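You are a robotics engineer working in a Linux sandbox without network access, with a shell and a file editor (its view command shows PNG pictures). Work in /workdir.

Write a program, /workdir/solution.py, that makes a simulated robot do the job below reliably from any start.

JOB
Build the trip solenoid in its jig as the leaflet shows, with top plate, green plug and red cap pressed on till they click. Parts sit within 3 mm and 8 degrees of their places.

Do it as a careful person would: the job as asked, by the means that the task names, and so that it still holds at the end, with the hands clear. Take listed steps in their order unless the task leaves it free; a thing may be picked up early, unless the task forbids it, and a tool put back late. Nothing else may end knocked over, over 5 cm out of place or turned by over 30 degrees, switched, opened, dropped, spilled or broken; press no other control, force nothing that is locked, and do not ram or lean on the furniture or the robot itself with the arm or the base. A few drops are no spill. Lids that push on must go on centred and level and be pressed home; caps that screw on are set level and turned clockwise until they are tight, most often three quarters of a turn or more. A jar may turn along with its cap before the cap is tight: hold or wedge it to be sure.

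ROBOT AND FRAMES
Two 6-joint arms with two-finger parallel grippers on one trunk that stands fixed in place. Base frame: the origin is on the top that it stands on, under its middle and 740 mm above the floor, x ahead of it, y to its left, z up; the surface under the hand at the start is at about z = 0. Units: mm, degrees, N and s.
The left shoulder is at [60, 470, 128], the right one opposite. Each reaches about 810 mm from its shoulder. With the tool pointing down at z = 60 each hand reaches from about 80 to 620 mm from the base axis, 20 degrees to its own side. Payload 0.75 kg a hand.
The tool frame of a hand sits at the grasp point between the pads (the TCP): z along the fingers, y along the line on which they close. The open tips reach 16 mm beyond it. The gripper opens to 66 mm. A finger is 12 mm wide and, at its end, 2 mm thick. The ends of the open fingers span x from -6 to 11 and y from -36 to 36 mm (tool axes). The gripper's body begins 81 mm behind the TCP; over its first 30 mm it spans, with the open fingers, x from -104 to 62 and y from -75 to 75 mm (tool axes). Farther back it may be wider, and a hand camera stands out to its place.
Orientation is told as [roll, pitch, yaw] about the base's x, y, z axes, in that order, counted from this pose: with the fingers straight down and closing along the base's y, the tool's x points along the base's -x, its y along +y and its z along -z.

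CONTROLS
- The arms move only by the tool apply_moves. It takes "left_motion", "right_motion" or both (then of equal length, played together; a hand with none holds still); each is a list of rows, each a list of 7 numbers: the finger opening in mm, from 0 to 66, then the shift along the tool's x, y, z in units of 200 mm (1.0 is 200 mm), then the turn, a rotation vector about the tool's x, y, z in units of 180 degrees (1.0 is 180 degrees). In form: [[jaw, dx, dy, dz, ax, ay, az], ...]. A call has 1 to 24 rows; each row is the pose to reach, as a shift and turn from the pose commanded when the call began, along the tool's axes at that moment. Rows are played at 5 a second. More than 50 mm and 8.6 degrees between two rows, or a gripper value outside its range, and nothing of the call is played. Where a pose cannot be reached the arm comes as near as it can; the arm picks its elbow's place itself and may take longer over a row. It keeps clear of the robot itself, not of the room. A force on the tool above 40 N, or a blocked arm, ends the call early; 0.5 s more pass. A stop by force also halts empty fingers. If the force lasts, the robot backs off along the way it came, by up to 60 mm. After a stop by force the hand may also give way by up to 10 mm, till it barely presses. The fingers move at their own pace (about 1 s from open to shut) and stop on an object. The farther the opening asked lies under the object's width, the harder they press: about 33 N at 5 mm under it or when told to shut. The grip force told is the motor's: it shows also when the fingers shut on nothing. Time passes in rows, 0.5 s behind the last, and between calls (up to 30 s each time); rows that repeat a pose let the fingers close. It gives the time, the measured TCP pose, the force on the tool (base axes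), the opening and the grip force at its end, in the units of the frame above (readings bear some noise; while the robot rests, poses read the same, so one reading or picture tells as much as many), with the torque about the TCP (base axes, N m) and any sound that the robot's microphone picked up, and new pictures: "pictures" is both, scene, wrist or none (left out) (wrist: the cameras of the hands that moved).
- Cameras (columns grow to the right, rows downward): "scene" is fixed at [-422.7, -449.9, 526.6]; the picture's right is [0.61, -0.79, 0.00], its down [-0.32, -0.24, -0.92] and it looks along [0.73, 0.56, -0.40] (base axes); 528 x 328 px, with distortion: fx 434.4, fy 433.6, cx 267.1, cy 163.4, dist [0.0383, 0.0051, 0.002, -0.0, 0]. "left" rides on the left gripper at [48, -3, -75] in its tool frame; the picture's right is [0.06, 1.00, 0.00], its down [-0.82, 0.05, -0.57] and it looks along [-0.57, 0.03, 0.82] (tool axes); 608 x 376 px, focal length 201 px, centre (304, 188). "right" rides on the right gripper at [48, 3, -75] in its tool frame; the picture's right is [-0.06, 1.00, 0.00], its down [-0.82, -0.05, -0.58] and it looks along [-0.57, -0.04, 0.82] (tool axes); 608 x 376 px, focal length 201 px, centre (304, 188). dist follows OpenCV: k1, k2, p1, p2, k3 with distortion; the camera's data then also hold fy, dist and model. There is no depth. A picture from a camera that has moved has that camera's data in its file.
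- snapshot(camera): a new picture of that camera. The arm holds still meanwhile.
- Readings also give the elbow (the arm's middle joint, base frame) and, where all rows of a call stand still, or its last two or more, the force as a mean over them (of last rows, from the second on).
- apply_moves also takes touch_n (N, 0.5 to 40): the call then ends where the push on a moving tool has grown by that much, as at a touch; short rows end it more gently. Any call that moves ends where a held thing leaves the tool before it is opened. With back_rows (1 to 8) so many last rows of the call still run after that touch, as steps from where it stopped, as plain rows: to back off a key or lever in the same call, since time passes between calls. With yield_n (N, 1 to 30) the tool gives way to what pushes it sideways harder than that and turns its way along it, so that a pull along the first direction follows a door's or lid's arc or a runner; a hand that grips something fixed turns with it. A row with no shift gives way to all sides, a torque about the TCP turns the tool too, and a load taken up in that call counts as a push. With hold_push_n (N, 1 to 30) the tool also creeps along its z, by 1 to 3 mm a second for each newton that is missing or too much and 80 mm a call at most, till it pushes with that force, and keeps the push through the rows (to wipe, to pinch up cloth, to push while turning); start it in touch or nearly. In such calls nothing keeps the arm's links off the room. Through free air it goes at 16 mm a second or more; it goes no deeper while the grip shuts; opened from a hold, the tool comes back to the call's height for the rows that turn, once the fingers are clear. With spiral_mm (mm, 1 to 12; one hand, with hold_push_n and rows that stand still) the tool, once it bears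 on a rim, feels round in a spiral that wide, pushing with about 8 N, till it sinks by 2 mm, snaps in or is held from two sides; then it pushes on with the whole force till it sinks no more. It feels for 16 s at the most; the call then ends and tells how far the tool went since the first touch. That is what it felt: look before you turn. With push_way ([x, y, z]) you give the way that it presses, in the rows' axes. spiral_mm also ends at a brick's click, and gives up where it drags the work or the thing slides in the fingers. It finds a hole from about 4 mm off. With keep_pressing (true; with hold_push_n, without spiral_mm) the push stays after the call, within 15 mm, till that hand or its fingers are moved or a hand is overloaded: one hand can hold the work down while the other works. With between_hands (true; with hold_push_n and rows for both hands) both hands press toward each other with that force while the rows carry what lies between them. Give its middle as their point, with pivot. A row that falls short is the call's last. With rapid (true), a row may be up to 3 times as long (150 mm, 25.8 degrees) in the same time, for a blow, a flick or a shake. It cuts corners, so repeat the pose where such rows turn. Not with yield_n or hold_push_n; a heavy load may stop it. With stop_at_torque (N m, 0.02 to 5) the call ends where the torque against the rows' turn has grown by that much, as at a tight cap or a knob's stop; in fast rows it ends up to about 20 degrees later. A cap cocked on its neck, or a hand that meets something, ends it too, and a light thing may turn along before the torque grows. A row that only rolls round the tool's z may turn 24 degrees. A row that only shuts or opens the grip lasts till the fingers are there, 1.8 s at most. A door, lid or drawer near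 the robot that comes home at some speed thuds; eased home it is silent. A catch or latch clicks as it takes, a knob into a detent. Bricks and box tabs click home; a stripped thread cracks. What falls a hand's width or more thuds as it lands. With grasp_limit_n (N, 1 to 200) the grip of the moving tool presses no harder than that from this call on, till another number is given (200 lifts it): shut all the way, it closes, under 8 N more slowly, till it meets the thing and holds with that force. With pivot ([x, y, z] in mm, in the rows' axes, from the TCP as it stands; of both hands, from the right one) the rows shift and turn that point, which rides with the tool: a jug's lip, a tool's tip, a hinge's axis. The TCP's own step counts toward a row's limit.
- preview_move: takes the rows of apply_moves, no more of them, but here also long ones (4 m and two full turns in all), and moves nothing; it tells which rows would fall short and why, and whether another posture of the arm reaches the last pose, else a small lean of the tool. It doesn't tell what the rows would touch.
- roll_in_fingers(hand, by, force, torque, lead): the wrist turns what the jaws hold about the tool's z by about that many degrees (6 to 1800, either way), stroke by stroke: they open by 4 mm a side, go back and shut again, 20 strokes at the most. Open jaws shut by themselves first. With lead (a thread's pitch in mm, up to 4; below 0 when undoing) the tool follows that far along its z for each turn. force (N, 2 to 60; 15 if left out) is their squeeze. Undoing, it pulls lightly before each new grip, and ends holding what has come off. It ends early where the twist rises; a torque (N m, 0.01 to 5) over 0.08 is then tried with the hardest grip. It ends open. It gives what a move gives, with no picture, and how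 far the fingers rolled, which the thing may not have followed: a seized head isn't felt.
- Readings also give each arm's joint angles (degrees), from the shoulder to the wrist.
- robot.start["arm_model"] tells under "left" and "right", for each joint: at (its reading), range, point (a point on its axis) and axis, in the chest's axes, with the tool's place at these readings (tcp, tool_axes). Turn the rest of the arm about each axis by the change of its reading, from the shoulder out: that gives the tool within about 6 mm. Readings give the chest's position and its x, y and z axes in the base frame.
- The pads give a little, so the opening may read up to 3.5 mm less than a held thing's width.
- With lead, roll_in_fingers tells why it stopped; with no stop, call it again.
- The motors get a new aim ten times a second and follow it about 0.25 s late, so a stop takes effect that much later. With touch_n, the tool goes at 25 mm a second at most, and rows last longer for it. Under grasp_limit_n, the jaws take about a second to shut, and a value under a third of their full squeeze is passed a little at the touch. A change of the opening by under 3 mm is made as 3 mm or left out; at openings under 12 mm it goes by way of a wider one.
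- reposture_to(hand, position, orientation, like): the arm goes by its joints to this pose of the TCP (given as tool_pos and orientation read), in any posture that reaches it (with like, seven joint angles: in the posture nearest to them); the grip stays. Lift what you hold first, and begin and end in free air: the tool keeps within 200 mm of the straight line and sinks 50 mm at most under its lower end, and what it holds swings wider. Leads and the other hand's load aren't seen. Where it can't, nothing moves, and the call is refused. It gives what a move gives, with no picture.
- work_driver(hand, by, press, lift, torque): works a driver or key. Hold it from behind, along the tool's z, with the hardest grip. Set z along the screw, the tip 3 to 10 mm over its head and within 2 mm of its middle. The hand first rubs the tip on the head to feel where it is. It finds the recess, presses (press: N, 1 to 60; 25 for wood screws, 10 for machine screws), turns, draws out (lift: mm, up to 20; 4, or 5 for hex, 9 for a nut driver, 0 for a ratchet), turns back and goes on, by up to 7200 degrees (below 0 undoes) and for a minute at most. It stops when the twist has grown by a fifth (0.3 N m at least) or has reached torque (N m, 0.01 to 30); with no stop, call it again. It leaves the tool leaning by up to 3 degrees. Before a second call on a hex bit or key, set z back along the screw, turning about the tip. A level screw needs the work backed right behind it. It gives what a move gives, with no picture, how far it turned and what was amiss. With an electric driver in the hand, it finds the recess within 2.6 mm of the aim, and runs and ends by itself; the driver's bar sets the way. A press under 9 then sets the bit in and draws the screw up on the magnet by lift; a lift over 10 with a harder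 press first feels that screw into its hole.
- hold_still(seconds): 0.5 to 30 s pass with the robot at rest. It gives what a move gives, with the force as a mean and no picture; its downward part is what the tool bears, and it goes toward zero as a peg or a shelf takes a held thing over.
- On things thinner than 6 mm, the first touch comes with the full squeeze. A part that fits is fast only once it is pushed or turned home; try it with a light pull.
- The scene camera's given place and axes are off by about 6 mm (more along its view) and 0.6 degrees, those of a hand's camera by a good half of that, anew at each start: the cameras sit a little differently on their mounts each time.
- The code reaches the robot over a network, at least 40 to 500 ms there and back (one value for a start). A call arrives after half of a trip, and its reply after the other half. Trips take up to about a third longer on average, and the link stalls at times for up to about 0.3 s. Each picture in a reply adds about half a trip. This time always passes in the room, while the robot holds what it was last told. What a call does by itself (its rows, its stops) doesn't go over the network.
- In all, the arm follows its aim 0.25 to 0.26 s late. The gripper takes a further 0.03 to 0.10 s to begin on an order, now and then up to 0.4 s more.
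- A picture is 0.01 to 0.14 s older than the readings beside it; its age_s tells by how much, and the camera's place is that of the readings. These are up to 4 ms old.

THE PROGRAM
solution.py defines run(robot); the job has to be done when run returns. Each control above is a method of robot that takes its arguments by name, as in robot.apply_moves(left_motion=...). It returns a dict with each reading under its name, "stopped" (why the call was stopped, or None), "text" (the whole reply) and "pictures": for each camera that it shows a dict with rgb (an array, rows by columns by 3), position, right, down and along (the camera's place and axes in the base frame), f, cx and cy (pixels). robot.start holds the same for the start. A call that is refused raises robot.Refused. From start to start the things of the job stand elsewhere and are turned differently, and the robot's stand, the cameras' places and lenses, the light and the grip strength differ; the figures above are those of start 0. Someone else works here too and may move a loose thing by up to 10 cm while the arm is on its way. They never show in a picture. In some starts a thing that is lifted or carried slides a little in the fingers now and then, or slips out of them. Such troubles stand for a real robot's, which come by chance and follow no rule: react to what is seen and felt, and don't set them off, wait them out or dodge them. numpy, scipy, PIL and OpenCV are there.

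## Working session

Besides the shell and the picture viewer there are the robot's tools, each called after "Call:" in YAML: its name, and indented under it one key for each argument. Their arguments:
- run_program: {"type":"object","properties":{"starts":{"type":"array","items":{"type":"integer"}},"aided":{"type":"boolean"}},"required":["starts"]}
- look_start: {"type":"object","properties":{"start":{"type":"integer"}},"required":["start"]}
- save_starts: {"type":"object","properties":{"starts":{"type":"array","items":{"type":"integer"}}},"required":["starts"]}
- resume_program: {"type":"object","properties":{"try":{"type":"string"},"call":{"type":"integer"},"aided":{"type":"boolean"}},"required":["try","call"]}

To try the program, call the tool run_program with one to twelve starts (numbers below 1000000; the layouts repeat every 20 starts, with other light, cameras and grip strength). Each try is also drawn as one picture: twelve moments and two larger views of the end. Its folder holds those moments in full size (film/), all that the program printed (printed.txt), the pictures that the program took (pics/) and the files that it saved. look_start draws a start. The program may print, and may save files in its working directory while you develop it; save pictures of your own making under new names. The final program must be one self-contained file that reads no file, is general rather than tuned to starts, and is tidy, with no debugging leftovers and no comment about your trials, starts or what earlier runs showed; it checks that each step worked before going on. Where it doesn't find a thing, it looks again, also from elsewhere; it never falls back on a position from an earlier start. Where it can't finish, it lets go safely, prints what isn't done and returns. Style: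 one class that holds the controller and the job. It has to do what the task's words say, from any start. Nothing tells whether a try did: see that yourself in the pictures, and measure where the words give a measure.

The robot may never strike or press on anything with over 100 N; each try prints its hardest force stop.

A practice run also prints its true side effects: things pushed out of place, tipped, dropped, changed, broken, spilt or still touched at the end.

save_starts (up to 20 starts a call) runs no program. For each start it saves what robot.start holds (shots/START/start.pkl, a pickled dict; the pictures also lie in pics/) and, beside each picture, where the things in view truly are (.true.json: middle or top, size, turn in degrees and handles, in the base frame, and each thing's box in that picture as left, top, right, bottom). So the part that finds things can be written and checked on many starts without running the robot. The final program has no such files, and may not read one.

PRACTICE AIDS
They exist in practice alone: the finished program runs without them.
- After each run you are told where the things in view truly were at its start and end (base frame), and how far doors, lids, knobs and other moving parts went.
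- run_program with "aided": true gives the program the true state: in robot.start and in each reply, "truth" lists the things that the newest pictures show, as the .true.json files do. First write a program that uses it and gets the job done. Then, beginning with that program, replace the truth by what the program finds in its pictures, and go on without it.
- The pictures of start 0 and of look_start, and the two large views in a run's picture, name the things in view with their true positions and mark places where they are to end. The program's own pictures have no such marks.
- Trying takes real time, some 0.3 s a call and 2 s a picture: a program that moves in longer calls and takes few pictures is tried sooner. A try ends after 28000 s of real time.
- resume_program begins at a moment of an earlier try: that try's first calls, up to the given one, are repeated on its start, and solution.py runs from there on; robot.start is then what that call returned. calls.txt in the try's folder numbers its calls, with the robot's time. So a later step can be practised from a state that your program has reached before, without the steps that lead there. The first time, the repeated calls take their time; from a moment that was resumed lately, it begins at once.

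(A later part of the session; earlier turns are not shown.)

View /workdir/start0/pics/000_scene.png

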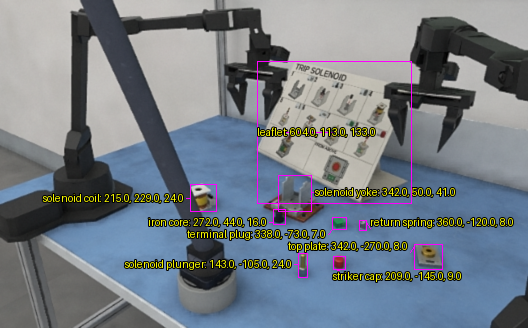

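```bash
cd /workdir; cut -c1-190 runs/020_start6/trace.txt | grep -v "settle\|travel\|jig \[" | head -210
```

```text
[24] cand coil [(np.float64(0.83), [187.0, 168.0, 0.0]), (np.float64(0.83), [189.0, 169.0, 0.0]), (np.float64(0.82), [191.0, 164.0, 0.0]), (np.float64(0.81), [190.0, 172.0, 0.0])]
[24] cand plate [(np.float64(0.72), [213.0, -151.0, 0.0]), (np.float64(0.72), [213.0, -152.0, 0.0]), (np.float64(0.32), [332.0, 259.0, 0.0]), (np.float64(0.29), [326.0, 269.0, 0.0])]
[24] cand plug [(np.float64(0.75), [247.0, -77.0, 6.0]), (np.float64(0.74), [248.0, -77.0, 6.0])]
[24] cand cap [(np.float64(0.75), [196.0, -14.0, 0.0]), (np.float64(0.74), [197.0, -15.0, 0.0])]
[24] cand core [(np.float64(0.79), [345.0, -23.0, 0.0]), (np.float64(0.78), [345.0, -26.0, 0.0]), (np.float64(0.57), [-48.0, 265.0, 0.0]), (np.float64(0.23), [325.0, 256.0, 0.0])]
[24] cand plunger [(np.float64(0.72), [309.0, 227.0, -0.0]), (np.float64(0.72), [311.0, 228.0, 0.0])]
[24] cand spring [(np.float64(0.75), [141.0, 68.0, 0.0]), (np.float64(0.74), [141.0, 68.0, 0.0]), (np.float64(0.68), [-51.0, -29.0, 0.0]), (np.float64(0.59), [734.0, 212.0, 0.0])]
[24] STATE core 24 t 73.0
[24]   PLAN core left seats cost 5.9 tilt 0
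[28]   track core [343.12 -24.54  -0.51] moved [-2.17 -1.09 -0.51 -0.  ] score 0.74 sup 0.80/173 truth@28 [348.0, -21.0, 16.0] z[0.0, 31.0] tilt0 yaw105.0
[29]   track core [342.55 -24.19  -0.18] moved [-0.58  0.34  0.33 -0.  ] score 0.71 sup 0.78/174 truth@29 [348.0, -21.0, 16.0] z[0.0, 31.0] tilt0 yaw105.0
[30]   track core [342.3  -23.99  -0.36] moved [-0.24  0.2  -0.18 -0.  ] score 0.58 sup 0.74/166 truth@30 [348.0, -21.0, 16.0] z[0.0, 31.0] tilt0 yaw105.0
[36]   hold w14.8 [ 2.23  0.08 29.8 ] axis [-0.44 -0.09] d [ 0.07  0.05  0.02 -0.01  0.  ] sup 0.75/138 truth@36 [348.0, -21.0, 16.0] z[0.0, 31.0] tilt0 yaw104.0
[37]   hold w14.8 [ 2.12  0.1  29.82] axis [-0.43 -0.09] d [-0.11  0.03  0.02 -0.01 -0.  ] sup 0.81/136 truth@37 [348.0, -21.0, 49.0] z[33.0, 64.0] tilt0 yaw104.0
[39]   hold w14.8 [ 2.14  0.05 29.86] axis [-0.41 -0.09] d [ 0.02 -0.05  0.04 -0.01  0.  ] sup 0.73/138 truth@39 [300.0, 51.0, 92.0] z[77.0, 108.0] tilt1 yaw-136.0
[41]    descend 21.7 to 11.8 short 3.9 xy [0.88 0.79 0.26 0.13 0.14] F [-0.1  0.7 -2.1]
[42]    descend 15.7 to 8.8 short 6.6 xy [ 1.3  -0.44 -0.16  0.18  0.06] F [-2.5  3.1 -2.1]
[46]   FEEL core [ 0.48 -0.04 -0.91]
[47]    hold w14.8 [ 3.14  0.01 28.9 ] axis [-0.44 -0.09] d [ 0.52 -0.01 -0.05  0.02 -0.01] sup 0.67/72 truth@47 [300.0, 49.0, 35.0] z[19.0, 51.0] tilt1 yaw-135.0
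[48]    descend 19.8 to 11.2 short 0.5 xy [ 0.4  -0.14  0.49  0.81 -0.07] F [-0.7  0.9 -3.3]
[48]   THREAD core 16 at 11.5 calls 2
[49]   descend 11.7 to 7.7 short 3.6 xy [ 0.41 -0.34  0.5   0.81  0.03] F [ 0.8 -1.6 -1.8]
[50]   descend 11.3 to 4.7 short 6.6 xy [ 0.53 -0.74  0.3   0.79  0.14] F [ 4.3 -8.2  7.2]
[53]   let_go core truth@53 [301.0, 49.0, 27.0] z[11.0, 42.0] tilt0 yaw-135.0
[53]   INJIG core [ 0.13 -0.27  0.04 -0.27  0.3   0.  ] [np.float64(0.71), np.float64(0.6)] truth@53 [301.0, 49.0, 27.0] z[11.0, 42.0] tilt0 yaw-135.0
[53] STATE spring 53 t 151.1
[53]   PLAN spring left seats cost 3.1 tilt 0
[54]   track spring [141.34  69.13  -0.12] moved [-0.08  1.25 -0.12  0.  ] score 0.44 sup 0.61/97 truth@54 [146.0, 73.0, 8.0] z[0.0, 16.0] tilt0 yaw-129.0
[55]   track spring [141.57  68.6   -0.8 ] moved [ 0.23 -0.53 -0.68  0.  ] score 0.34 sup 0.47/97 truth@55 [146.0, 73.0, 8.0] z[0.0, 16.0] tilt0 yaw-129.0
[56]   track spring [141.58  68.52  -0.96] moved [ 0.01 -0.09 -0.16 -0.  ] score 0.40 sup 0.54/97 truth@56 [146.0, 73.0, 8.0] z[0.0, 16.0] tilt0 yaw-129.0
[57]   hold w13.0 [ 0.96  0.01 23.35] axis [-0.07  0.06] d [ 0.07  0.03  0.   -0.   -0.  ] sup 0.57/81 truth@57 [146.0, 73.0, 8.0] z[0.0, 16.0] tilt0 yaw-129.0
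[58]   hold w13.0 [ 0.76  0.1  23.35] axis [-0.08  0.06] d [-0.21  0.08 -0.01  0.01 -0.02] sup 0.52/81 truth@58 [145.0, 74.0, 42.0] z[34.0, 51.0] tilt0 yaw-128.0
[59]   hold w13.0 [ 0.89  0.05 23.35] axis [-0.07  0.06] d [ 0.13 -0.05  0.   -0.01  0.01] sup 0.51/81 truth@59 [301.0, 51.0, 84.0] z[75.0, 92.0] tilt1 yaw-129.0
[61]    descend 48.5 to 38.8 short 3.7 xy [-0.09 -1.11  0.14  0.61 -0.04] F [ 4.1 -8.8  4.3]
[62]    descend 42.5 to 35.8 short 6.6 xy [ 0.35 -1.39  0.15  0.51 -0.04] F [ 5.3 -7.6  6.8]
[67]   FEEL spring [ 0.47 -0.03 -0.87]
[68]    hold w13.0 [ 2.05  0.03 22.51] axis [-0.07  0.06] d [0.69 0.01 0.03 0.   0.  ] sup 0.56/82 truth@68 [301.0, 50.0, 53.0] z[45.0, 61.0] tilt0 yaw-128.0
[70]    descend 46.0 to 38.1 short 0.4 xy [-0.4  -0.55 -0.13 -0.05 -0.04] F [  5.6 -10.8  -0.2]
[70]   THREAD spring 43 at 38.4 calls 3
[71]   descend 38.5 to 31.6 short 5.9 xy [ 0.11 -1.5  -0.3  -0.28 -0.02] F [0.6 0.4 1.1]
[74]   let_go spring truth@74 [301.0, 48.0, 44.0] z[36.0, 52.0] tilt0 yaw-128.0
[74]   INJIG spring [ 0.07  0.09 -0.    0.04 -0.12 -0.  ] [np.float64(0.64), np.float64(0.6)] truth@74 [301.0, 48.0, 44.0] z[36.0, 52.0] tilt0 yaw-128.0
[74] STATE coil 74 t 197.9
[74]   PLAN coil left seats cost 3.5 tilt 0
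[75]   track coil [188.56 168.89  -0.39] moved [ 1.81  1.31 -0.44  7.29] score 0.74 sup 0.81/368 truth@75 [201.0, 176.0, 24.0] z[0.0, 48.0] tilt0 yaw112.0
[76]   track coil [188.63 169.12  -0.43] moved [ 0.07  0.23 -0.03 -0.03] score 0.76 sup 0.83/353 truth@76 [201.0, 176.0, 24.0] z[0.0, 48.0] tilt0 yaw112.0
[77]   track coil [188.63 169.23  -0.59] moved [-0.    0.1  -0.17 -0.11] score 0.70 sup 0.77/366 truth@77 [201.0, 176.0, 24.0] z[0.0, 48.0] tilt0 yaw112.0
[80]   hold w38.5 [ 1.44  0.26 44.91] axis [ 0.15 -0.28] d [-0.2   0.12  0.01 -0.02 -0.11] sup 0.82/353 truth@80 [201.0, 176.0, 24.0] z[0.0, 48.0] tilt0 yaw112.0
[81]   hold w38.5 [ 1.45  0.3  44.88] axis [ 0.16 -0.31] d [ 0.02  0.04 -0.04 -0.01 -0.02] sup 0.85/351 truth@81 [201.0, 177.0, 60.0] z[36.0, 85.0] tilt0 yaw112.0
[83]   hold w38.5 [ 1.45  0.29 44.89] axis [ 0.17 -0.31] d [-0.   -0.01  0.01 -0.01 -0.08] sup 0.83/355 truth@83 [292.0, 48.0, 103.0] z[78.0, 127.0] tilt1 yaw-90.0
[85]    hold w38.5 [ 1.48  0.29 44.89] axis [ 0.14 -0.32] d [ 0.03  0.   -0.    0.02 -0.02] sup 0.84/353 truth@85 [292.0, 49.0, 101.0] z[76.0, 126.0] tilt2 yaw-90.0
[86]    descend 76.9 to 68.6 short -0.7 xy [ 0.75 -0.78  1.24  0.9  -0.03] F [ 2.9 -6.8 -2. ]
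[86]   THREAD coil 73 at 67.3 calls 2
[87]   feed 55 at 53.1 calls 1 [-0.51  1.08  0.32  0.27  0.07] F [ 4.7 -8.2 -0.2]
[92]    hold w38.5 [ 1.46  0.3  44.89] axis [ 0.18 -0.33] d [-0.03  0.    0.   -0.03  0.06] sup 0.80/313 truth@92 [291.0, 49.0, 79.0] z[55.0, 104.0] tilt0 yaw-90.0
[94]    descend 55.7 to 47.3 short -0.1 xy [-0.2   0.13  0.99  0.18  0.02] F [ 1.6 -3.4 -3.6]
[94]   THREAD coil 52 at 46.9 calls 7
[95]   feed 39 at 36.6 calls 1 [-1.72  0.92  0.1   0.06 -0.04] F [-1.   0.3 -2.8]
[100]    hold w38.5 [ 1.57  0.27 44.84] axis [ 0.14 -0.31] d [ 0.12 -0.02 -0.05  0.04  0.08] sup 0.78/289 truth@100 [291.0, 50.0, 62.0] z[37.0, 86.0] tilt1 yaw-90.0
[102]    descend 38.0 to 30.9 short 1.0 xy [ 0.77 -0.46  0.27 -0.29  0.11] F [-0.3  0.3 -5.8]
[102]   THREAD coil 36 at 32.0 calls 7
[103]   feed 17 at 20.1 calls 1 [-1.2   0.41  0.14  0.07  0.1 ] F [ 4.8 -9.2 -4.3]
[104]   descend 20.0 to 11.4 short 5.1 xy [ 0.5  -0.59  0.07 -0.25  0.13] F [-3.6  3.1 -3.3]
[107]   let_go coil truth@107 [292.0, 50.0, 40.0] z[16.0, 64.0] tilt0 yaw-90.0
[107]   INJIG coil [ 0.34 -0.17  0.14  0.52  0.3   0.31] [np.float64(0.78), np.float64(0.16), np.float64(0.13), np.float64(0.25)] truth@107 [292.0, 50.0, 40.0] z[16.0, 64.0] tilt0 yaw-90.0
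[107] STATE plunger 107 t 263.5
[107]   PLAN plunger left seats cost 1.5 tilt 0
[109]   track plunger [309.56 227.34  -0.47] moved [ 0.13  0.49 -0.47 -0.  ] score 0.45 sup 0.61/129 truth@109 [313.0, 231.0, 24.0] z[0.0, 48.0] tilt0 yaw-156.0
[110]   track plunger [309.85 227.05  -0.89] moved [ 0.28 -0.3  -0.42 -0.  ] score 0.45 sup 0.60/127 truth@110 [313.0, 231.0, 24.0] z[0.0, 48.0] tilt0 yaw-156.0
[111]   track plunger [310.5  227.02  -2.11] moved [ 0.65 -0.02 -1.22 -0.  ] score 0.40 sup 0.50/129 truth@111 [313.0, 231.0, 24.0] z[0.0, 48.0] tilt0 yaw-156.0
[113]   hold w8.6 [ 2.34  0.09 48.42] axis [-0.28  0.12] d [-0.02  0.17 -0.01  0.01  0.01] sup 0.57/98 truth@113 [313.0, 231.0, 24.0] z[0.0, 48.0] tilt0 yaw-156.0
[114]   hold w8.6 [ 2.57 -0.08 48.4 ] axis [-0.3   0.15] d [ 0.23 -0.18 -0.02  0.02 -0.02] sup 0.67/99 truth@114 [315.0, 231.0, 62.0] z[38.0, 86.0] tilt1 yaw-156.0
[115]   hold w8.6 [ 2.46 -0.01 48.4 ] axis [-0.3   0.14] d [-0.11  0.08  0.   -0.    0.01] sup 0.77/99 truth@115 [299.0, 53.0, 103.0] z[79.0, 127.0] tilt1 yaw-171.0
[117]    descend 68.9 to 59.8 short 3.4 xy [ 0.7  -1.11  0.26  0.07  0.01] F [-4.6  7.4 -4.8]
[118]    descend 63.1 to 56.8 short 4.5 xy [ 0.4  -0.97  0.59  0.31 -0.  ] F [ 1.9 -5.1  2.7]
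[122]   FEEL plunger [ 1.5  -0.11 -2.96]
[123]    hold w8.6 [ 3.98 -0.01 45.49] axis [-0.27  0.1 ] d [ 0.02  0.11  0.05 -0.03  0.02] sup 0.72/101 truth@123 [301.0, 49.0, 91.0] z[66.0, 115.0] tilt0 yaw-171.0
[124]    descend 66.7 to 59.7 short 0.6 xy [ 0.84 -0.53  0.62  0.71 -0.06] F [-3.   7.3 -5.6]
[124]   THREAD plunger 64 at 59.6 calls 2
[125]   feed 53 at 51.5 calls 1 [ 0.02  0.07 -0.02  0.09  0.38] F [  6.3 -11.1   6.1]
[126]   descend 52.1 to 48.2 short 4.5 xy [ 0.58 -0.5  -0.11  0.03  0.18] F [-3.4  7.9 -4.1]
[127]   descend 52.6 to 45.2 short 6.8 xy [ 0.93 -0.79  0.03  0.14 -0.23] F [-0.3 -0.3  1.7]
[130]   let_go plunger truth@130 [301.0, 49.0, 76.0] z[52.0, 100.0] tilt0 yaw-171.0
[130]   INJIG plunger [ 0.08 -0.01  0.    0.4   0.34  0.02] [np.float64(0.73), np.float64(0.45)] truth@130 [301.0, 49.0, 76.0] z[52.0, 100.0] tilt0 yaw-171.0
[130] STATE plate 130 t 316.3
[130]   PLAN plate right [160.    60.     0.05] cost 7.1 tilt 0
[133]   track plate [ 212.47 -152.24   -0.23] moved [-0.35 -1.33 -0.28  4.49] score 0.87 sup 0.93/371 truth@133 [216.0, -147.0, 8.0] z[0.0, 16.0] tilt0 yaw154.0
[134]   track plate [ 211.96 -152.35    0.34] moved [-0.51 -0.11  0.58 -0.07] score 0.84 sup 0.91/349 truth@134 [216.0, -147.0, 8.0] z[0.0, 16.0] tilt0 yaw154.0
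[135]   track plate [ 212.05 -152.67    0.75] moved [ 0.09 -0.32  0.41 -0.09] score 0.85 sup 0.96/332 truth@135 [216.0, -147.0, 8.0] z[0.0, 16.0] tilt0 yaw154.0
[136]   hold w25.6 [ 1.35 -0.09 25.97] axis [0.08 0.11] d [-0.59 -0.07 -0.09 -0.01  0.05] sup 0.91/309 truth@136 [216.0, -147.0, 8.0] z[0.0, 16.0] tilt0 yaw154.0
[137]   hold w25.6 [ 1.4  -0.16 25.91] axis [0.09 0.11] d [ 0.05 -0.08 -0.06 -0.01  0.02] sup 0.91/309 truth@137 [214.0, -150.0, 39.0] z[30.0, 47.0] tilt1 yaw154.0
[138]   hold w25.4 [ 1.83  0.16 26.15] axis [0.07 0.11] d [ 0.42  0.33  0.24  0.03 -4.18] sup 0.80/307 truth@138 [162.0, 63.0, 54.0] z[45.0, 62.0] tilt1 yaw125.0
[141]   descend 5.1 to -4.5 short 8.8 xy [ 1.66  1.72  0.27  0.08 -0.08] F [-1.7 -5.4 -0.9]
[144]   let_go plate truth@144 [166.0, 65.0, 8.0] z[0.0, 16.0] tilt0 yaw121.0
[144]   track plate [162.31  62.33   2.5 ] moved [0.65 0.61 2.45 0.78] score 0.85 sup 0.90/371 truth@144 [166.0, 65.0, 8.0] z[0.0, 16.0] tilt0 yaw121.0
[144]   PLAN plate left seats cost 2.0 tilt 0
[146]   track plate [162.31  61.88  -1.48] moved [ 0.65  0.16 -1.53  0.9 ] score 0.77 sup 0.83/355 truth@146 [166.0, 65.0, 8.0] z[0.0, 16.0] tilt0 yaw121.0
[147]   track plate [162.45  61.64  -1.49] moved [ 0.13 -0.24 -0.01 -0.05] score 0.75 sup 0.79/354 truth@147 [166.0, 65.0, 8.0] z[0.0, 16.0] tilt0 yaw121.0
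[148]   track plate [162.16  62.    -1.46] moved [-0.28  0.37  0.03  0.03] score 0.75 sup 0.81/337 truth@148 [166.0, 65.0, 8.0] z[0.0, 16.0] tilt0 yaw121.0
[152]   hold w25.4 [ 1.67  0.01 27.19] axis [0.47 0.09] d [0.49 0.03 0.08 0.03 0.04] sup 0.78/306 truth@152 [166.0, 65.0, 8.0] z[0.0, 16.0] tilt0 yaw121.0
[153]   hold w25.4 [ 1.71  0.06 27.25] axis [0.49 0.1 ] d [ 0.03  0.05  0.06 -0.01 -0.06] sup 0.76/306 truth@153 [166.0, 66.0, 40.0] z[31.0, 48.0] tilt0 yaw121.0
[154]   hold w25.4 [ 1.68  0.08 27.23] axis [0.46 0.1 ] d [-0.03  0.01 -0.02  0.03 -0.03] sup 0.74/306 truth@154 [301.0, 50.0, 117.0] z[109.0, 125.0] tilt1 yaw90.0
[161]    hold w25.4 [ 1.7   0.07 27.2 ] axis [0.46 0.1 ] d [ 0.02 -0.01 -0.02  0.   -0.07] sup 0.75/306 truth@161 [301.0, 49.0, 111.0] z[102.0, 119.0] tilt1 yaw90.0
[163]    descend 102.4 to 94.9 short 1.2 xy [ 0.48 -0.37  0.81  0.86  0.02] F [ 0.5 -2.5 -3.7]
[163]   THREAD plate 100 at 96.2 calls 8
[164]    hold w25.4 [ 1.71  0.07 27.23] axis [0.46 0.1 ] d [ 0.    0.    0.03 -0.    0.14] sup 0.73/306 truth@164 [302.0, 50.0, 104.0] z[95.0, 113.0] tilt1 yaw90.0
[165]    descend 96.0 to 86.6 short 1.2 xy [ 0.33 -0.3   0.98  0.5  -0.01] F [-2.8  4.7 -5.1]
[165]   THREAD plate 92 at 88.2 calls 2
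[166]   feed 76 at 75.8 calls 1 [-0.44  0.22  0.31  0.21  0.04] F [ 4.7 -7.2  1.6]
[167]    hold w25.4 [ 1.75  0.02 27.22] axis [0.46 0.1 ] d [ 0.04 -0.05 -0.01  0.    0.07] sup 0.72/296 truth@167 [302.0, 49.0, 83.0] z[75.0, 92.0] tilt1 yaw90.0
[168]    descend 75.4 to 68.2 short -1.3 xy [-1.04  0.14  0.76  0.64  0.09] F [  4.1 -11.4   0.6]
[168]   THREAD plate 73 at 66.6 calls 2
[169]   descend 66.8 to 60.7 short 5.7 xy [-0.96  0.03  0.77  0.54 -0.01] F [ 3.  -5.5  3.4]
[170]        TEXT heard: snap
[170]   lean 10 moved [-0.55  0.53 -1.78] F [ 4.  -7.9 18.1] w 25.6
[173]   let_go plate truth@173 [300.0, 50.0, 73.0] z[65.0, 81.0] tilt0 yaw90.0
[173]   INJIG plate [-0.42  0.6  -0.02 -0.59 -0.19 -0.14] [np.float64(0.82), np.float64(0.23), np.float64(0.22), np.float64(0.43)] truth@173 [300.0, 50.0, 73.0] z[65.0, 81.0] tilt0 yaw90.0
[173] STATE plug 173 t 417.9
[175]   EXAMINE plug [247.28 -76.84   6.5 ] -> [249.25 -77.84   5.42] up [ 0.23  0.97 -0.  ] [(np.float64(0.89), 0), (np.float64(0.86), 2), (np.float64(0.86), 2), (np.float64(0.74), 90), (np
[175]   PLAN plug right [180.  130.    6.5] cost 16.2 tilt 20
[176]   track plug [246.59 -76.15   5.24] moved [-2.66  1.68 -0.18  1.43] score 0.92 sup 0.98/108 truth@176 [253.0, -62.0, 7.0] z[0.0, 13.0] tilt90 yaw168.0
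[177]   track plug [246.71 -76.33   6.21] moved [ 0.12 -0.18  0.97  0.04] score 0.87 sup 0.95/107 truth@177 [253.0, -62.0, 7.0] z[0.0, 13.0] tilt90 yaw168.0
[178]   track plug [246.96 -76.36   6.83] moved [ 0.25 -0.03  0.62  0.27] score 0.75 sup 0.92/106 truth@178 [253.0, -62.0, 7.0] z[0.0, 13.0] tilt90 yaw168.0
[179]   hold w21.2 [13.76  0.01  9.15] axis [-53.85  -0.04] d [-0.1   0.03 -0.02  0.02  0.18] sup 0.88/106 truth@179 [252.0, -62.0, 7.0] z[0.0, 13.0] tilt90 yaw169.0
[180]   hold w21.2 [13.82 -0.    9.12] axis [-53.85  -0.16] d [ 0.06 -0.01 -0.04  0.    0.13] sup 0.92/106 truth@180 [251.0, -61.0, 38.0] z[32.0, 45.0] tilt90 yaw168.0
[181]   hold w21.2 [13.83 -0.01  9.12] axis [-53.85  -0.1 ] d [ 0.01 -0.01  0.01  0.01 -0.07] sup 0.89/106 truth@181 [190.0, 139.0, 56.0] z[49.0, 63.0] tilt90 yaw150.0
[186]   descend 10.5 to 2.0 short 7.3 xy [ 0.99  1.58  0.12 -0.1  -0.03] F [ -1.8 -11.3   0.3]
[189]   let_go plug truth@189 [191.0, 143.0, 7.0] z[0.0, 13.0] tilt90 yaw150.0
[189]   track plug [181.27 132.72   7.65] moved [0.28 1.14 1.15 0.15] score 0.91 sup 0.97/107 truth@189 [191.0, 143.0, 7.0] z[0.0, 13.0] tilt90 yaw150.0
[193]   EXAMINE plug [180.99 131.58   6.5 ] -> [193.85 147.93   4.53] up [-0.51 -0.86  0.  ] [(np.float64(0.75), 0), (np.float64(0.74), 1), (np.float64(0.74), 1), (np.float64(0.64), 89), (np
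[193]   PLAN plug left [180.   130.     0.05] cost 11.0 tilt 40
[195]   track plug [191.62 149.27   4.18] moved [-2.23  1.34 -0.35  1.21] score 0.76 sup 0.82/111 truth@195 [191.0, 143.0, 7.0] z[0.0, 13.0] tilt90 yaw150.0
[196]   track plug [191.85 149.78   3.96] moved [ 0.23  0.52 -0.21 -0.94] score 0.60 sup 0.77/114 truth@196 [191.0, 143.0, 7.0] z[0.0, 13.0] tilt90 yaw150.0
[197]   track plug [192.04 149.66   3.84] moved [ 0.18 -0.12 -0.13  0.23] score 0.45 sup 0.84/113 truth@197 [191.0, 143.0, 7.0] z[0.0, 13.0] tilt90 yaw150.0
[198]   hold w21.2 [10.98  0.03 23.01] axis [-43.9    0.05] d [-0.06  0.07  0.01  0.    0.16] sup 0.80/110 truth@198 [191.0, 143.0, 7.0] z[0.0, 13.0] tilt90 yaw150.0
[199]   hold w21.2 [10.94 -0.   23.03] axis [-43.9    0.25] d [-0.04 -0.03  0.03  0.01 -0.26] sup 0.74/110 truth@199 [192.0, 143.0, 41.0] z[35.0, 48.0] tilt90 yaw150.0
[201]   hold w21.2 [11.17 -0.08 23.02] axis [-43.9   -0.03] d [ 0.24 -0.08 -0.01 -0.    0.35] sup 0.55/112 truth@201 [187.0, 133.0, 66.0] z[54.0, 77.0] tilt178 yaw119.0
[204]   descend 6.4 to -4.5 short 6.3 xy [ 0.24 -0.55 -0.43 -0.22 -0.2 ] F [-3.4  6.   4.1]
[207]   let_go plug truth@207 [186.0, 132.0, 11.0] z[0.0, 22.0] tilt180 yaw120.0
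[207]   track plug [180.26 128.56  -1.71] moved [ 0.03 -0.89 -1.76  0.35] score 0.58 sup 0.85/114 truth@207 [186.0, 132.0, 11.0] z[0.0, 22.0] tilt180 yaw120.0
[207]   PLAN plug right seats cost 4.7 tilt 25
[211]   track plug [183.4  130.82   1.03] moved [ 3.17  1.37  0.98 -0.47] score 0.43 sup 0.76/117 truth@211 [186.0, 132.0, 11.0] z[0.0, 22.0] tilt180 yaw120.0
[212]   track plug [182.51 130.37   2.43] moved [-0.89 -0.45  1.4   0.61] score 0.56 sup 0.77/115 truth@212 [186.0, 132.0, 11.0] z[0.0, 22.0] tilt180 yaw120.0
[213]   track plug [181.6  129.71   3.2 ] moved [-0.91 -0.67  0.78 -1.02] score 0.55 sup 0.70/113 truth@213 [186.0, 132.0, 11.0] z[0.0, 22.0] tilt180 yaw120.0
[219]   hold w21.2 [ 7.03 -0.2  23.8 ] axis [-23.96   0.77] d [-0.39 -0.01 -0.   -0.    0.  ] sup 0.81/113 truth@219 [185.0, 133.0, 11.0] z[0.0, 22.0] tilt180 yaw119.0
[220]   hold w21.2 [ 6.93 -0.23 23.79] axis [-23.96   0.8 ] d [-0.09 -0.03 -0.01 -0.   -0.07] sup 0.77/112 truth@220 [185.0, 134.0, 49.0] z[38.0, 60.0] tilt180 yaw119.0
[221]   hold w21.2 [ 8.84 -0.2  23.86] axis [-23.96   0.76] d [1.9  0.02 0.06 0.   0.09] sup 0.71/113 truth@221 [270.0, 49.0, 60.0] z[49.0, 71.0] tilt179 yaw89.0
[225]    descend 46.4 to 36.6 short 7.1 xy [ 0.37  1.41  0.02 -0.03  0.23] F [-1.8 -5.5 -0.9]
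[229]   FEEL plug [-2.59 -0.07  4.  ]
[230]    hold w21.2 [ 6.63 -0.24 27.81] axis [-23.96   0.55] d [ 0.38  0.03 -0.05 -0.    0.48] sup 0.58/109 truth@230 [267.0, 49.0, 56.0] z[44.0, 67.0] tilt179 yaw91.0
[232]    descend 44.5 to 35.8 short 6.1 xy [ 0.18  0.25  0.25 -0.56  0.01] F [-2.6 -9.8 -4.1]
[238]    descend 44.4 to 35.8 short 5.3 xy [ 0.27  1.52 -0.66 -0.84  0.28] F [ 0.7  1.3 -0.9]
[242]    descend 43.9 to 35.8 short 5.2 xy [ 0.15  1.65 -0.77 -0.65  0.23] F [ 3.2 15.6  4.9]
[247]    hold w21.2 [ 6.66 -0.29 27.79] axis [-23.96   0.64] d [ 0.02 -0.05 -0.01  0.   -0.21] sup 0.56/108 truth@247 [267.0, 49.0, 53.0] z[41.0, 64.0] tilt179 yaw91.0
[249]    descend 43.0 to 36.0 short 4.9 xy [ 0.34  1.37 -0.48 -1.24  0.16] F [-1.2 -4.1 -2.9]
[251]    descend 43.9 to 36.0 short 4.8 xy [-0.13  0.89 -0.31 -1.13  0.14] F [1.1 5.1 0.8]
[254]    descend 44.3 to 36.1 short 6.8 xy [ 0.81  1.44 -0.69 -0.87 -0.16] F [ -3.2 -11.8  -3.2]
[260]    hold w21.2 [ 6.53 -0.31 27.81] axis [-23.96   0.68] d [-0.13 -0.01  0.01 -0.   -0.08] sup 0.50/108 truth@260 [268.0, 48.0, 54.0] z[43.0, 66.0] tilt179 yaw91.0
[265]    descend 43.8 to 35.9 short 5.2 xy [ 0.22  1.33 -0.05  0.2   0.21] F [ 1.8  3.8 -1.3]
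[268]    descend 44.4 to 36.0 short 5.2 xy [0.24 0.57 0.13 0.51 0.08] F [-1.  -0.6 -1. ]
[272]    descend 43.4 to 35.9 short 5.2 xy [ 0.16  0.82 -0.43  0.47  0.04] F [ 0.7 -1.6 -1.8]
[277]    hold w21.2 [ 6.53 -0.23 27.81] axis [-23.96   0.59] d [ 0.    0.08 -0.    0.    0.22] sup 0.56/109 truth@277 [269.0, 50.0, 54.0] z[43.0, 65.0] tilt180 yaw91.0
[278]    descend 43.9 to 36.0 short 7.5 xy [ 0.23  1.91  0.08 -0.39 -0.07] F [-0.1 -0.2 -0.2]
[281]    descend 43.1 to 36.0 short 5.0 xy [ 0.12  0.94 -0.44  0.36  0.02] F [1.9 7.8 1. ]
[287]    descend 43.2 to 36.0 short 5.1 xy [ 0.44  1.04 -0.96 -0.17 -0.11] F [1.6 8.2 0.9]
[291]    hold w21.2 [ 6.51 -0.25 27.8 ] axis [-23.97   0.58] d [-0.03 -0.02 -0.    0.    0.03] sup 0.60/109 truth@291 [268.0, 52.0, 53.0] z[42.0, 64.0] tilt180 yaw91.0
[293]    descend 43.1 to 36.0 short 5.0 xy [ 0.08  1.48 -0.41  0.03  0.09] F [ 1.   4.8 -0.2]
[296]    descend 43.8 to 36.0 short 5.0 xy [ 0.41  0.74 -0.01 -0.22  0.1 ] F [-0.8 -0.6 -1.3]
[300]    descend 44.3 to 36.0 short 4.9 xy [ 0.35  0.6   0.04 -0.91 -0.08] F [-1.1 -3.1 -1.5]
[304]    hold w21.2 [ 6.58 -0.26 27.8 ] axis [-23.96   0.66] d [ 0.07 -0.02 -0.   -0.01 -0.19] sup 0.57/108 truth@304 [266.0, 50.0, 53.0] z[42.0, 64.0] tilt179 yaw91.0
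[305]    descend 43.0 to 36.1 short 4.9 xy [ 0.27  0.88  0.56 -0.39  0.15] F [ 0.2  3.5 -0.8]
[309]    descend 44.5 to 36.0 short 4.8 xy [ 0.41  0.53 -0.16 -0.63 -0.06] F [-1.1 -4.2 -2.4]
[313]    descend 44.8 to 36.0 short 5.8 xy [ 0.39  0.94  0.79 -1.07 -0.15] F [ -2.8 -10.7  -3.6]
[320]    hold w21.2 [ 6.54 -0.35 27.8 ] axis [-23.96   0.67] d [-0.04 -0.08 -0.    0.   -0.04] sup 0.50/109 truth@320 [266.0, 50.0, 54.0] z[43.0, 65.0] tilt179 yaw91.0
[321]    descend 43.4 to 36.1 short 4.9 xy [ 0.53  0.54 -0.23  0.09 -0.09] F [1.7 4.3 0.7]
[328]    descend 44.8 to 36.0 short 4.9 xy [ 0.48  1.56 -0.28 -0.9   0.21] F [ 1.9  5.6 -0.3]
[332]    descend 44.0 to 36.0 short 5.1 xy [ 0.31  0.84  0.64 -0.54  0.01] F [ 0.2 -2.9 -2.4]
[336]    hold w21.2 [ 6.57 -0.37 27.8 ] axis [-23.96   0.74] d [ 0.03 -0.02  0.    0.   -0.16] sup 0.56/108 truth@336 [265.0, 48.0, 54.0] z[43.0, 65.0] tilt179 yaw91.0
[341]    descend 44.6 to 36.5 short 4.3 xy [ 1.14  0.96  0.53 -0.37  0.17] F [-1.3 -5.5 -2.4]
[347]    descend 44.4 to 36.5 short 4.3 xy [ 0.48 -0.15 -0.6  -0.37  0.14] F [0.9 2.6 0. ]
[351]    descend 45.6 to 36.5 short 4.4 xy [ 0.49  0.43 -0.3  -0.24 -0.14] F [ 0.8  5.7 -0.6]
[355]    hold w21.2 [ 6.54 -0.29 27.8 ] axis [-23.96   0.71] d [-0.03  0.08 -0.   -0.    0.06] sup 0.54/109 truth@355 [269.0, 48.0, 55.0] z[44.0, 66.0] tilt179 yaw91.0
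[357]    descend 44.9 to 35.8 short 5.2 xy [0.28 0.18 0.03 0.41 0.02] F [-1.3 -8.1 -2.7]
[360]    descend 42.5 to 35.8 short 5.2 xy [0.6  0.41 1.06 0.28 0.17] F [-2.1 -5.  -1.9]
[367]    descend 43.5 to 35.8 short 5.4 xy [ 0.72  1.01  0.18 -0.17 -0.03] F [2.3 9.3 0.4]
[367]   thread SETBACK the plug does not go in
[367]  attempt SETBACK the plug does not go in
[371]   hold w21.2 [ 6.44 -0.32 27.79] axis [-23.97   0.66] d [-0.1  -0.03 -0.    0.01  0.12] sup 0.51/109 truth@371 [182.0, 132.0, 62.0] z[51.0, 73.0] tilt179 yaw120.0
[375]   descend 6.2 to -4.5 short 6.5 xy [ 0.43  1.    0.12 -0.   -0.  ] F [-1.  -7.6 -2.4]
[378]   let_go plug truth@378 [183.0, 131.0, 11.0] z[0.0, 22.0] tilt180 yaw120.0
[378]   track plug [179.56 129.35   1.47] moved [-1.11 -1.09  1.42 -0.19] score 0.48 sup 0.79/115 truth@378 [183.0, 131.0, 11.0] z[0.0, 22.0] tilt180 yaw120.0
[379]   EXAMINE plug [180.67 130.45   0.05] -> [178.4  130.49  22.67] up [ 0.  0. -1.] [(np.float64(0.95), 0), (np.float64(0.94), 0), (np.float64(0.94), 0), (np.float64(0.82), 90), (np.float
[379]   PLAN plug left [290.  240.    6.5] cost 17.3 tilt 50
[382]   track plug [177.42 128.14  20.42] moved [-0.99 -2.34 -2.25  0.12] score 0.72 sup 0.92/108 truth@382 [183.0, 131.0, 11.0] z[0.0, 22.0] tilt180 yaw120.0
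[383]   track plug [176.48 127.71  20.59] moved [-0.93 -0.44  0.17 -0.14] score 0.61 sup 0.80/105 truth@383 [183.0, 131.0, 11.0] z[0.0, 22.0] tilt180 yaw120.0
[384]   track plug [176.45 127.41  20.7 ] moved [-0.04 -0.29  0.1   0.62] score 0.45 sup 0.71/105 truth@384 [183.0, 131.0, 11.0] z[0.0, 22.0] tilt180 yaw120.0
[387]   hold w21.1 [-8.95 -0.21  5.32] axis [43.64  0.95] d [-0.08  0.    0.02  0.01 -0.06] sup 0.59/104 truth@387 [183.0, 131.0, 11.0] z[0.0, 22.0] tilt180 yaw120.0
[388]   hold w21.1 [-9.11 -0.12  5.31] axis [43.64  0.82] d [-0.15  0.08 -0.01 -0.   -0.18] sup 0.61/104 truth@388 [183.0, 131.0, 44.0] z[33.0, 55.0] tilt179 yaw120.0
[389]   hold w21.1 [-9.13 -0.1   5.26] axis [43.65  0.88] d [-0.02  0.02 -0.06  0.01  0.08] sup 0.59/102 truth@389 [305.0, 248.0, 65.0] z[58.0, 71.0] tilt89 yaw120.0
[392]   descend 12.6 to 2.0 short 2.7 xy [ 0.72 -0.96  0.18 -0.21  0.1 ] F [ 0.5 -0.7 -0.9]
[393]   descend 4.7 to -1.0 short 5.3 xy [ 0.99 -1.43  0.2  -0.46  0.27] F [-2.3  1.6  5.4]
[396]   let_go plug truth@396 [306.0, 246.0, 7.0] z[0.0, 13.0] tilt90 yaw121.0
[396]   track plug [290.97 237.75   6.39] moved [-0.02 -0.82 -0.11  0.75] score 0.83 sup 0.89/103 truth@396 [306.0, 246.0, 7.0] z[0.0, 13.0] tilt90 yaw121.0
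[398]   EXAMINE plug [290.99 238.57   6.5 ] -> [295.01 237.16   5.  ] up [ 0.86  0.51 -0.  ] [(np.float64(0.79), 0), (np.float64(0.78), 1), (np.float64(0.77), 1), (np.float64(0.67), 89), (np
[398]   PLAN plug left [180.   130.     0.05] cost 11.0 tilt 40
[400]   track plug [292.73 237.9    4.76] moved [-2.29  0.74 -0.24 -0.98] score 0.70 sup 0.81/115 truth@400 [306.0, 246.0, 7.0] z[0.0, 13.0] tilt90 yaw121.0
[401]   track plug [292.67 237.73   4.67] moved [-0.06 -0.17 -0.09  1.56] score 0.58 sup 0.74/114 truth@401 [306.0, 246.0, 7.0] z[0.0, 13.0] tilt90 yaw121.0
[402]   track plug [292.95 238.32   6.37] moved [ 0.28  0.59  1.7  -0.9 ] score 0.34 sup 0.65/113 truth@402 [306.0, 246.0, 7.0] z[0.0, 13.0] tilt90 yaw121.0
[405]   hold w21.2 [10.9   0.01 22.55] axis [-43.89   0.16] d [-0.48  0.02 -0.05 -0.01 -0.01] sup 0.69/111 truth@405 [306.0, 247.0, 7.0] z[0.0, 13.0] tilt90 yaw120.0
[406]   hold w21.2 [10.95 -0.02 22.56] axis [-43.89   0.3 ] d [ 0.05 -0.04  0.01 -0.   -0.18] sup 0.73/111 truth@406 [307.0, 247.0, 41.0] z[35.0, 48.0] tilt90 yaw120.0
```

```bash
cd /workdir; cat dev/v4.py; cat dev/v5.py; python dev/v4.py plug | tail -20
```

```text
exec(open('/workdir/dev/lib.py').read())
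st=load('011_start21')[0]
ims=[]
for run in ('019_start6','019_start18'):
    j=SolenoidBuilder(Record(start=st)); j.arms,j.jig,j.leaflet,j.loose,out=load(run)
    for name,yaw,pitch,s,w in out:
        if name not in sys.argv[1:]: continue
        v=j.view(s); c=j.project(v,carry(w,corners_of(PARTS[name].shape).mean(0)))
        ims.append(txt(overlay(j,v,[] + piece(),half={'plug':38,'spring':26,'plunger':55}[name],size=300,centre=c),f'{run[4:]} {yaw} {pitch}'))
sheet(ims,4)
exec(open('/workdir/dev/lib.py').read())
ims=[]
for run,d,j,s in data('020*',['injig'],sys.argv[1].split(',')):
    p=PARTS[d.name]; jig=j.sight_seat(s,placed(p.shape,j.jig@p.seat),j.jig); v=j.view(s,placed(j.assembly(),jig))
    f=j.fit([v],p.shape,jig@p.seat,(1,1,.02,.1,.1,1),(jig@p.seat)[:3,3],None,(2,2,1.5,1.5))
    ims.append(txt(overlay(j,v,placed(p.shape,f.pose),size=450),f'{run[4:]} {d.n} {d.name} {f.support:.2f} {gap(jig@p.seat,f.pose)[:2]}'))
sheet(ims,4)
```

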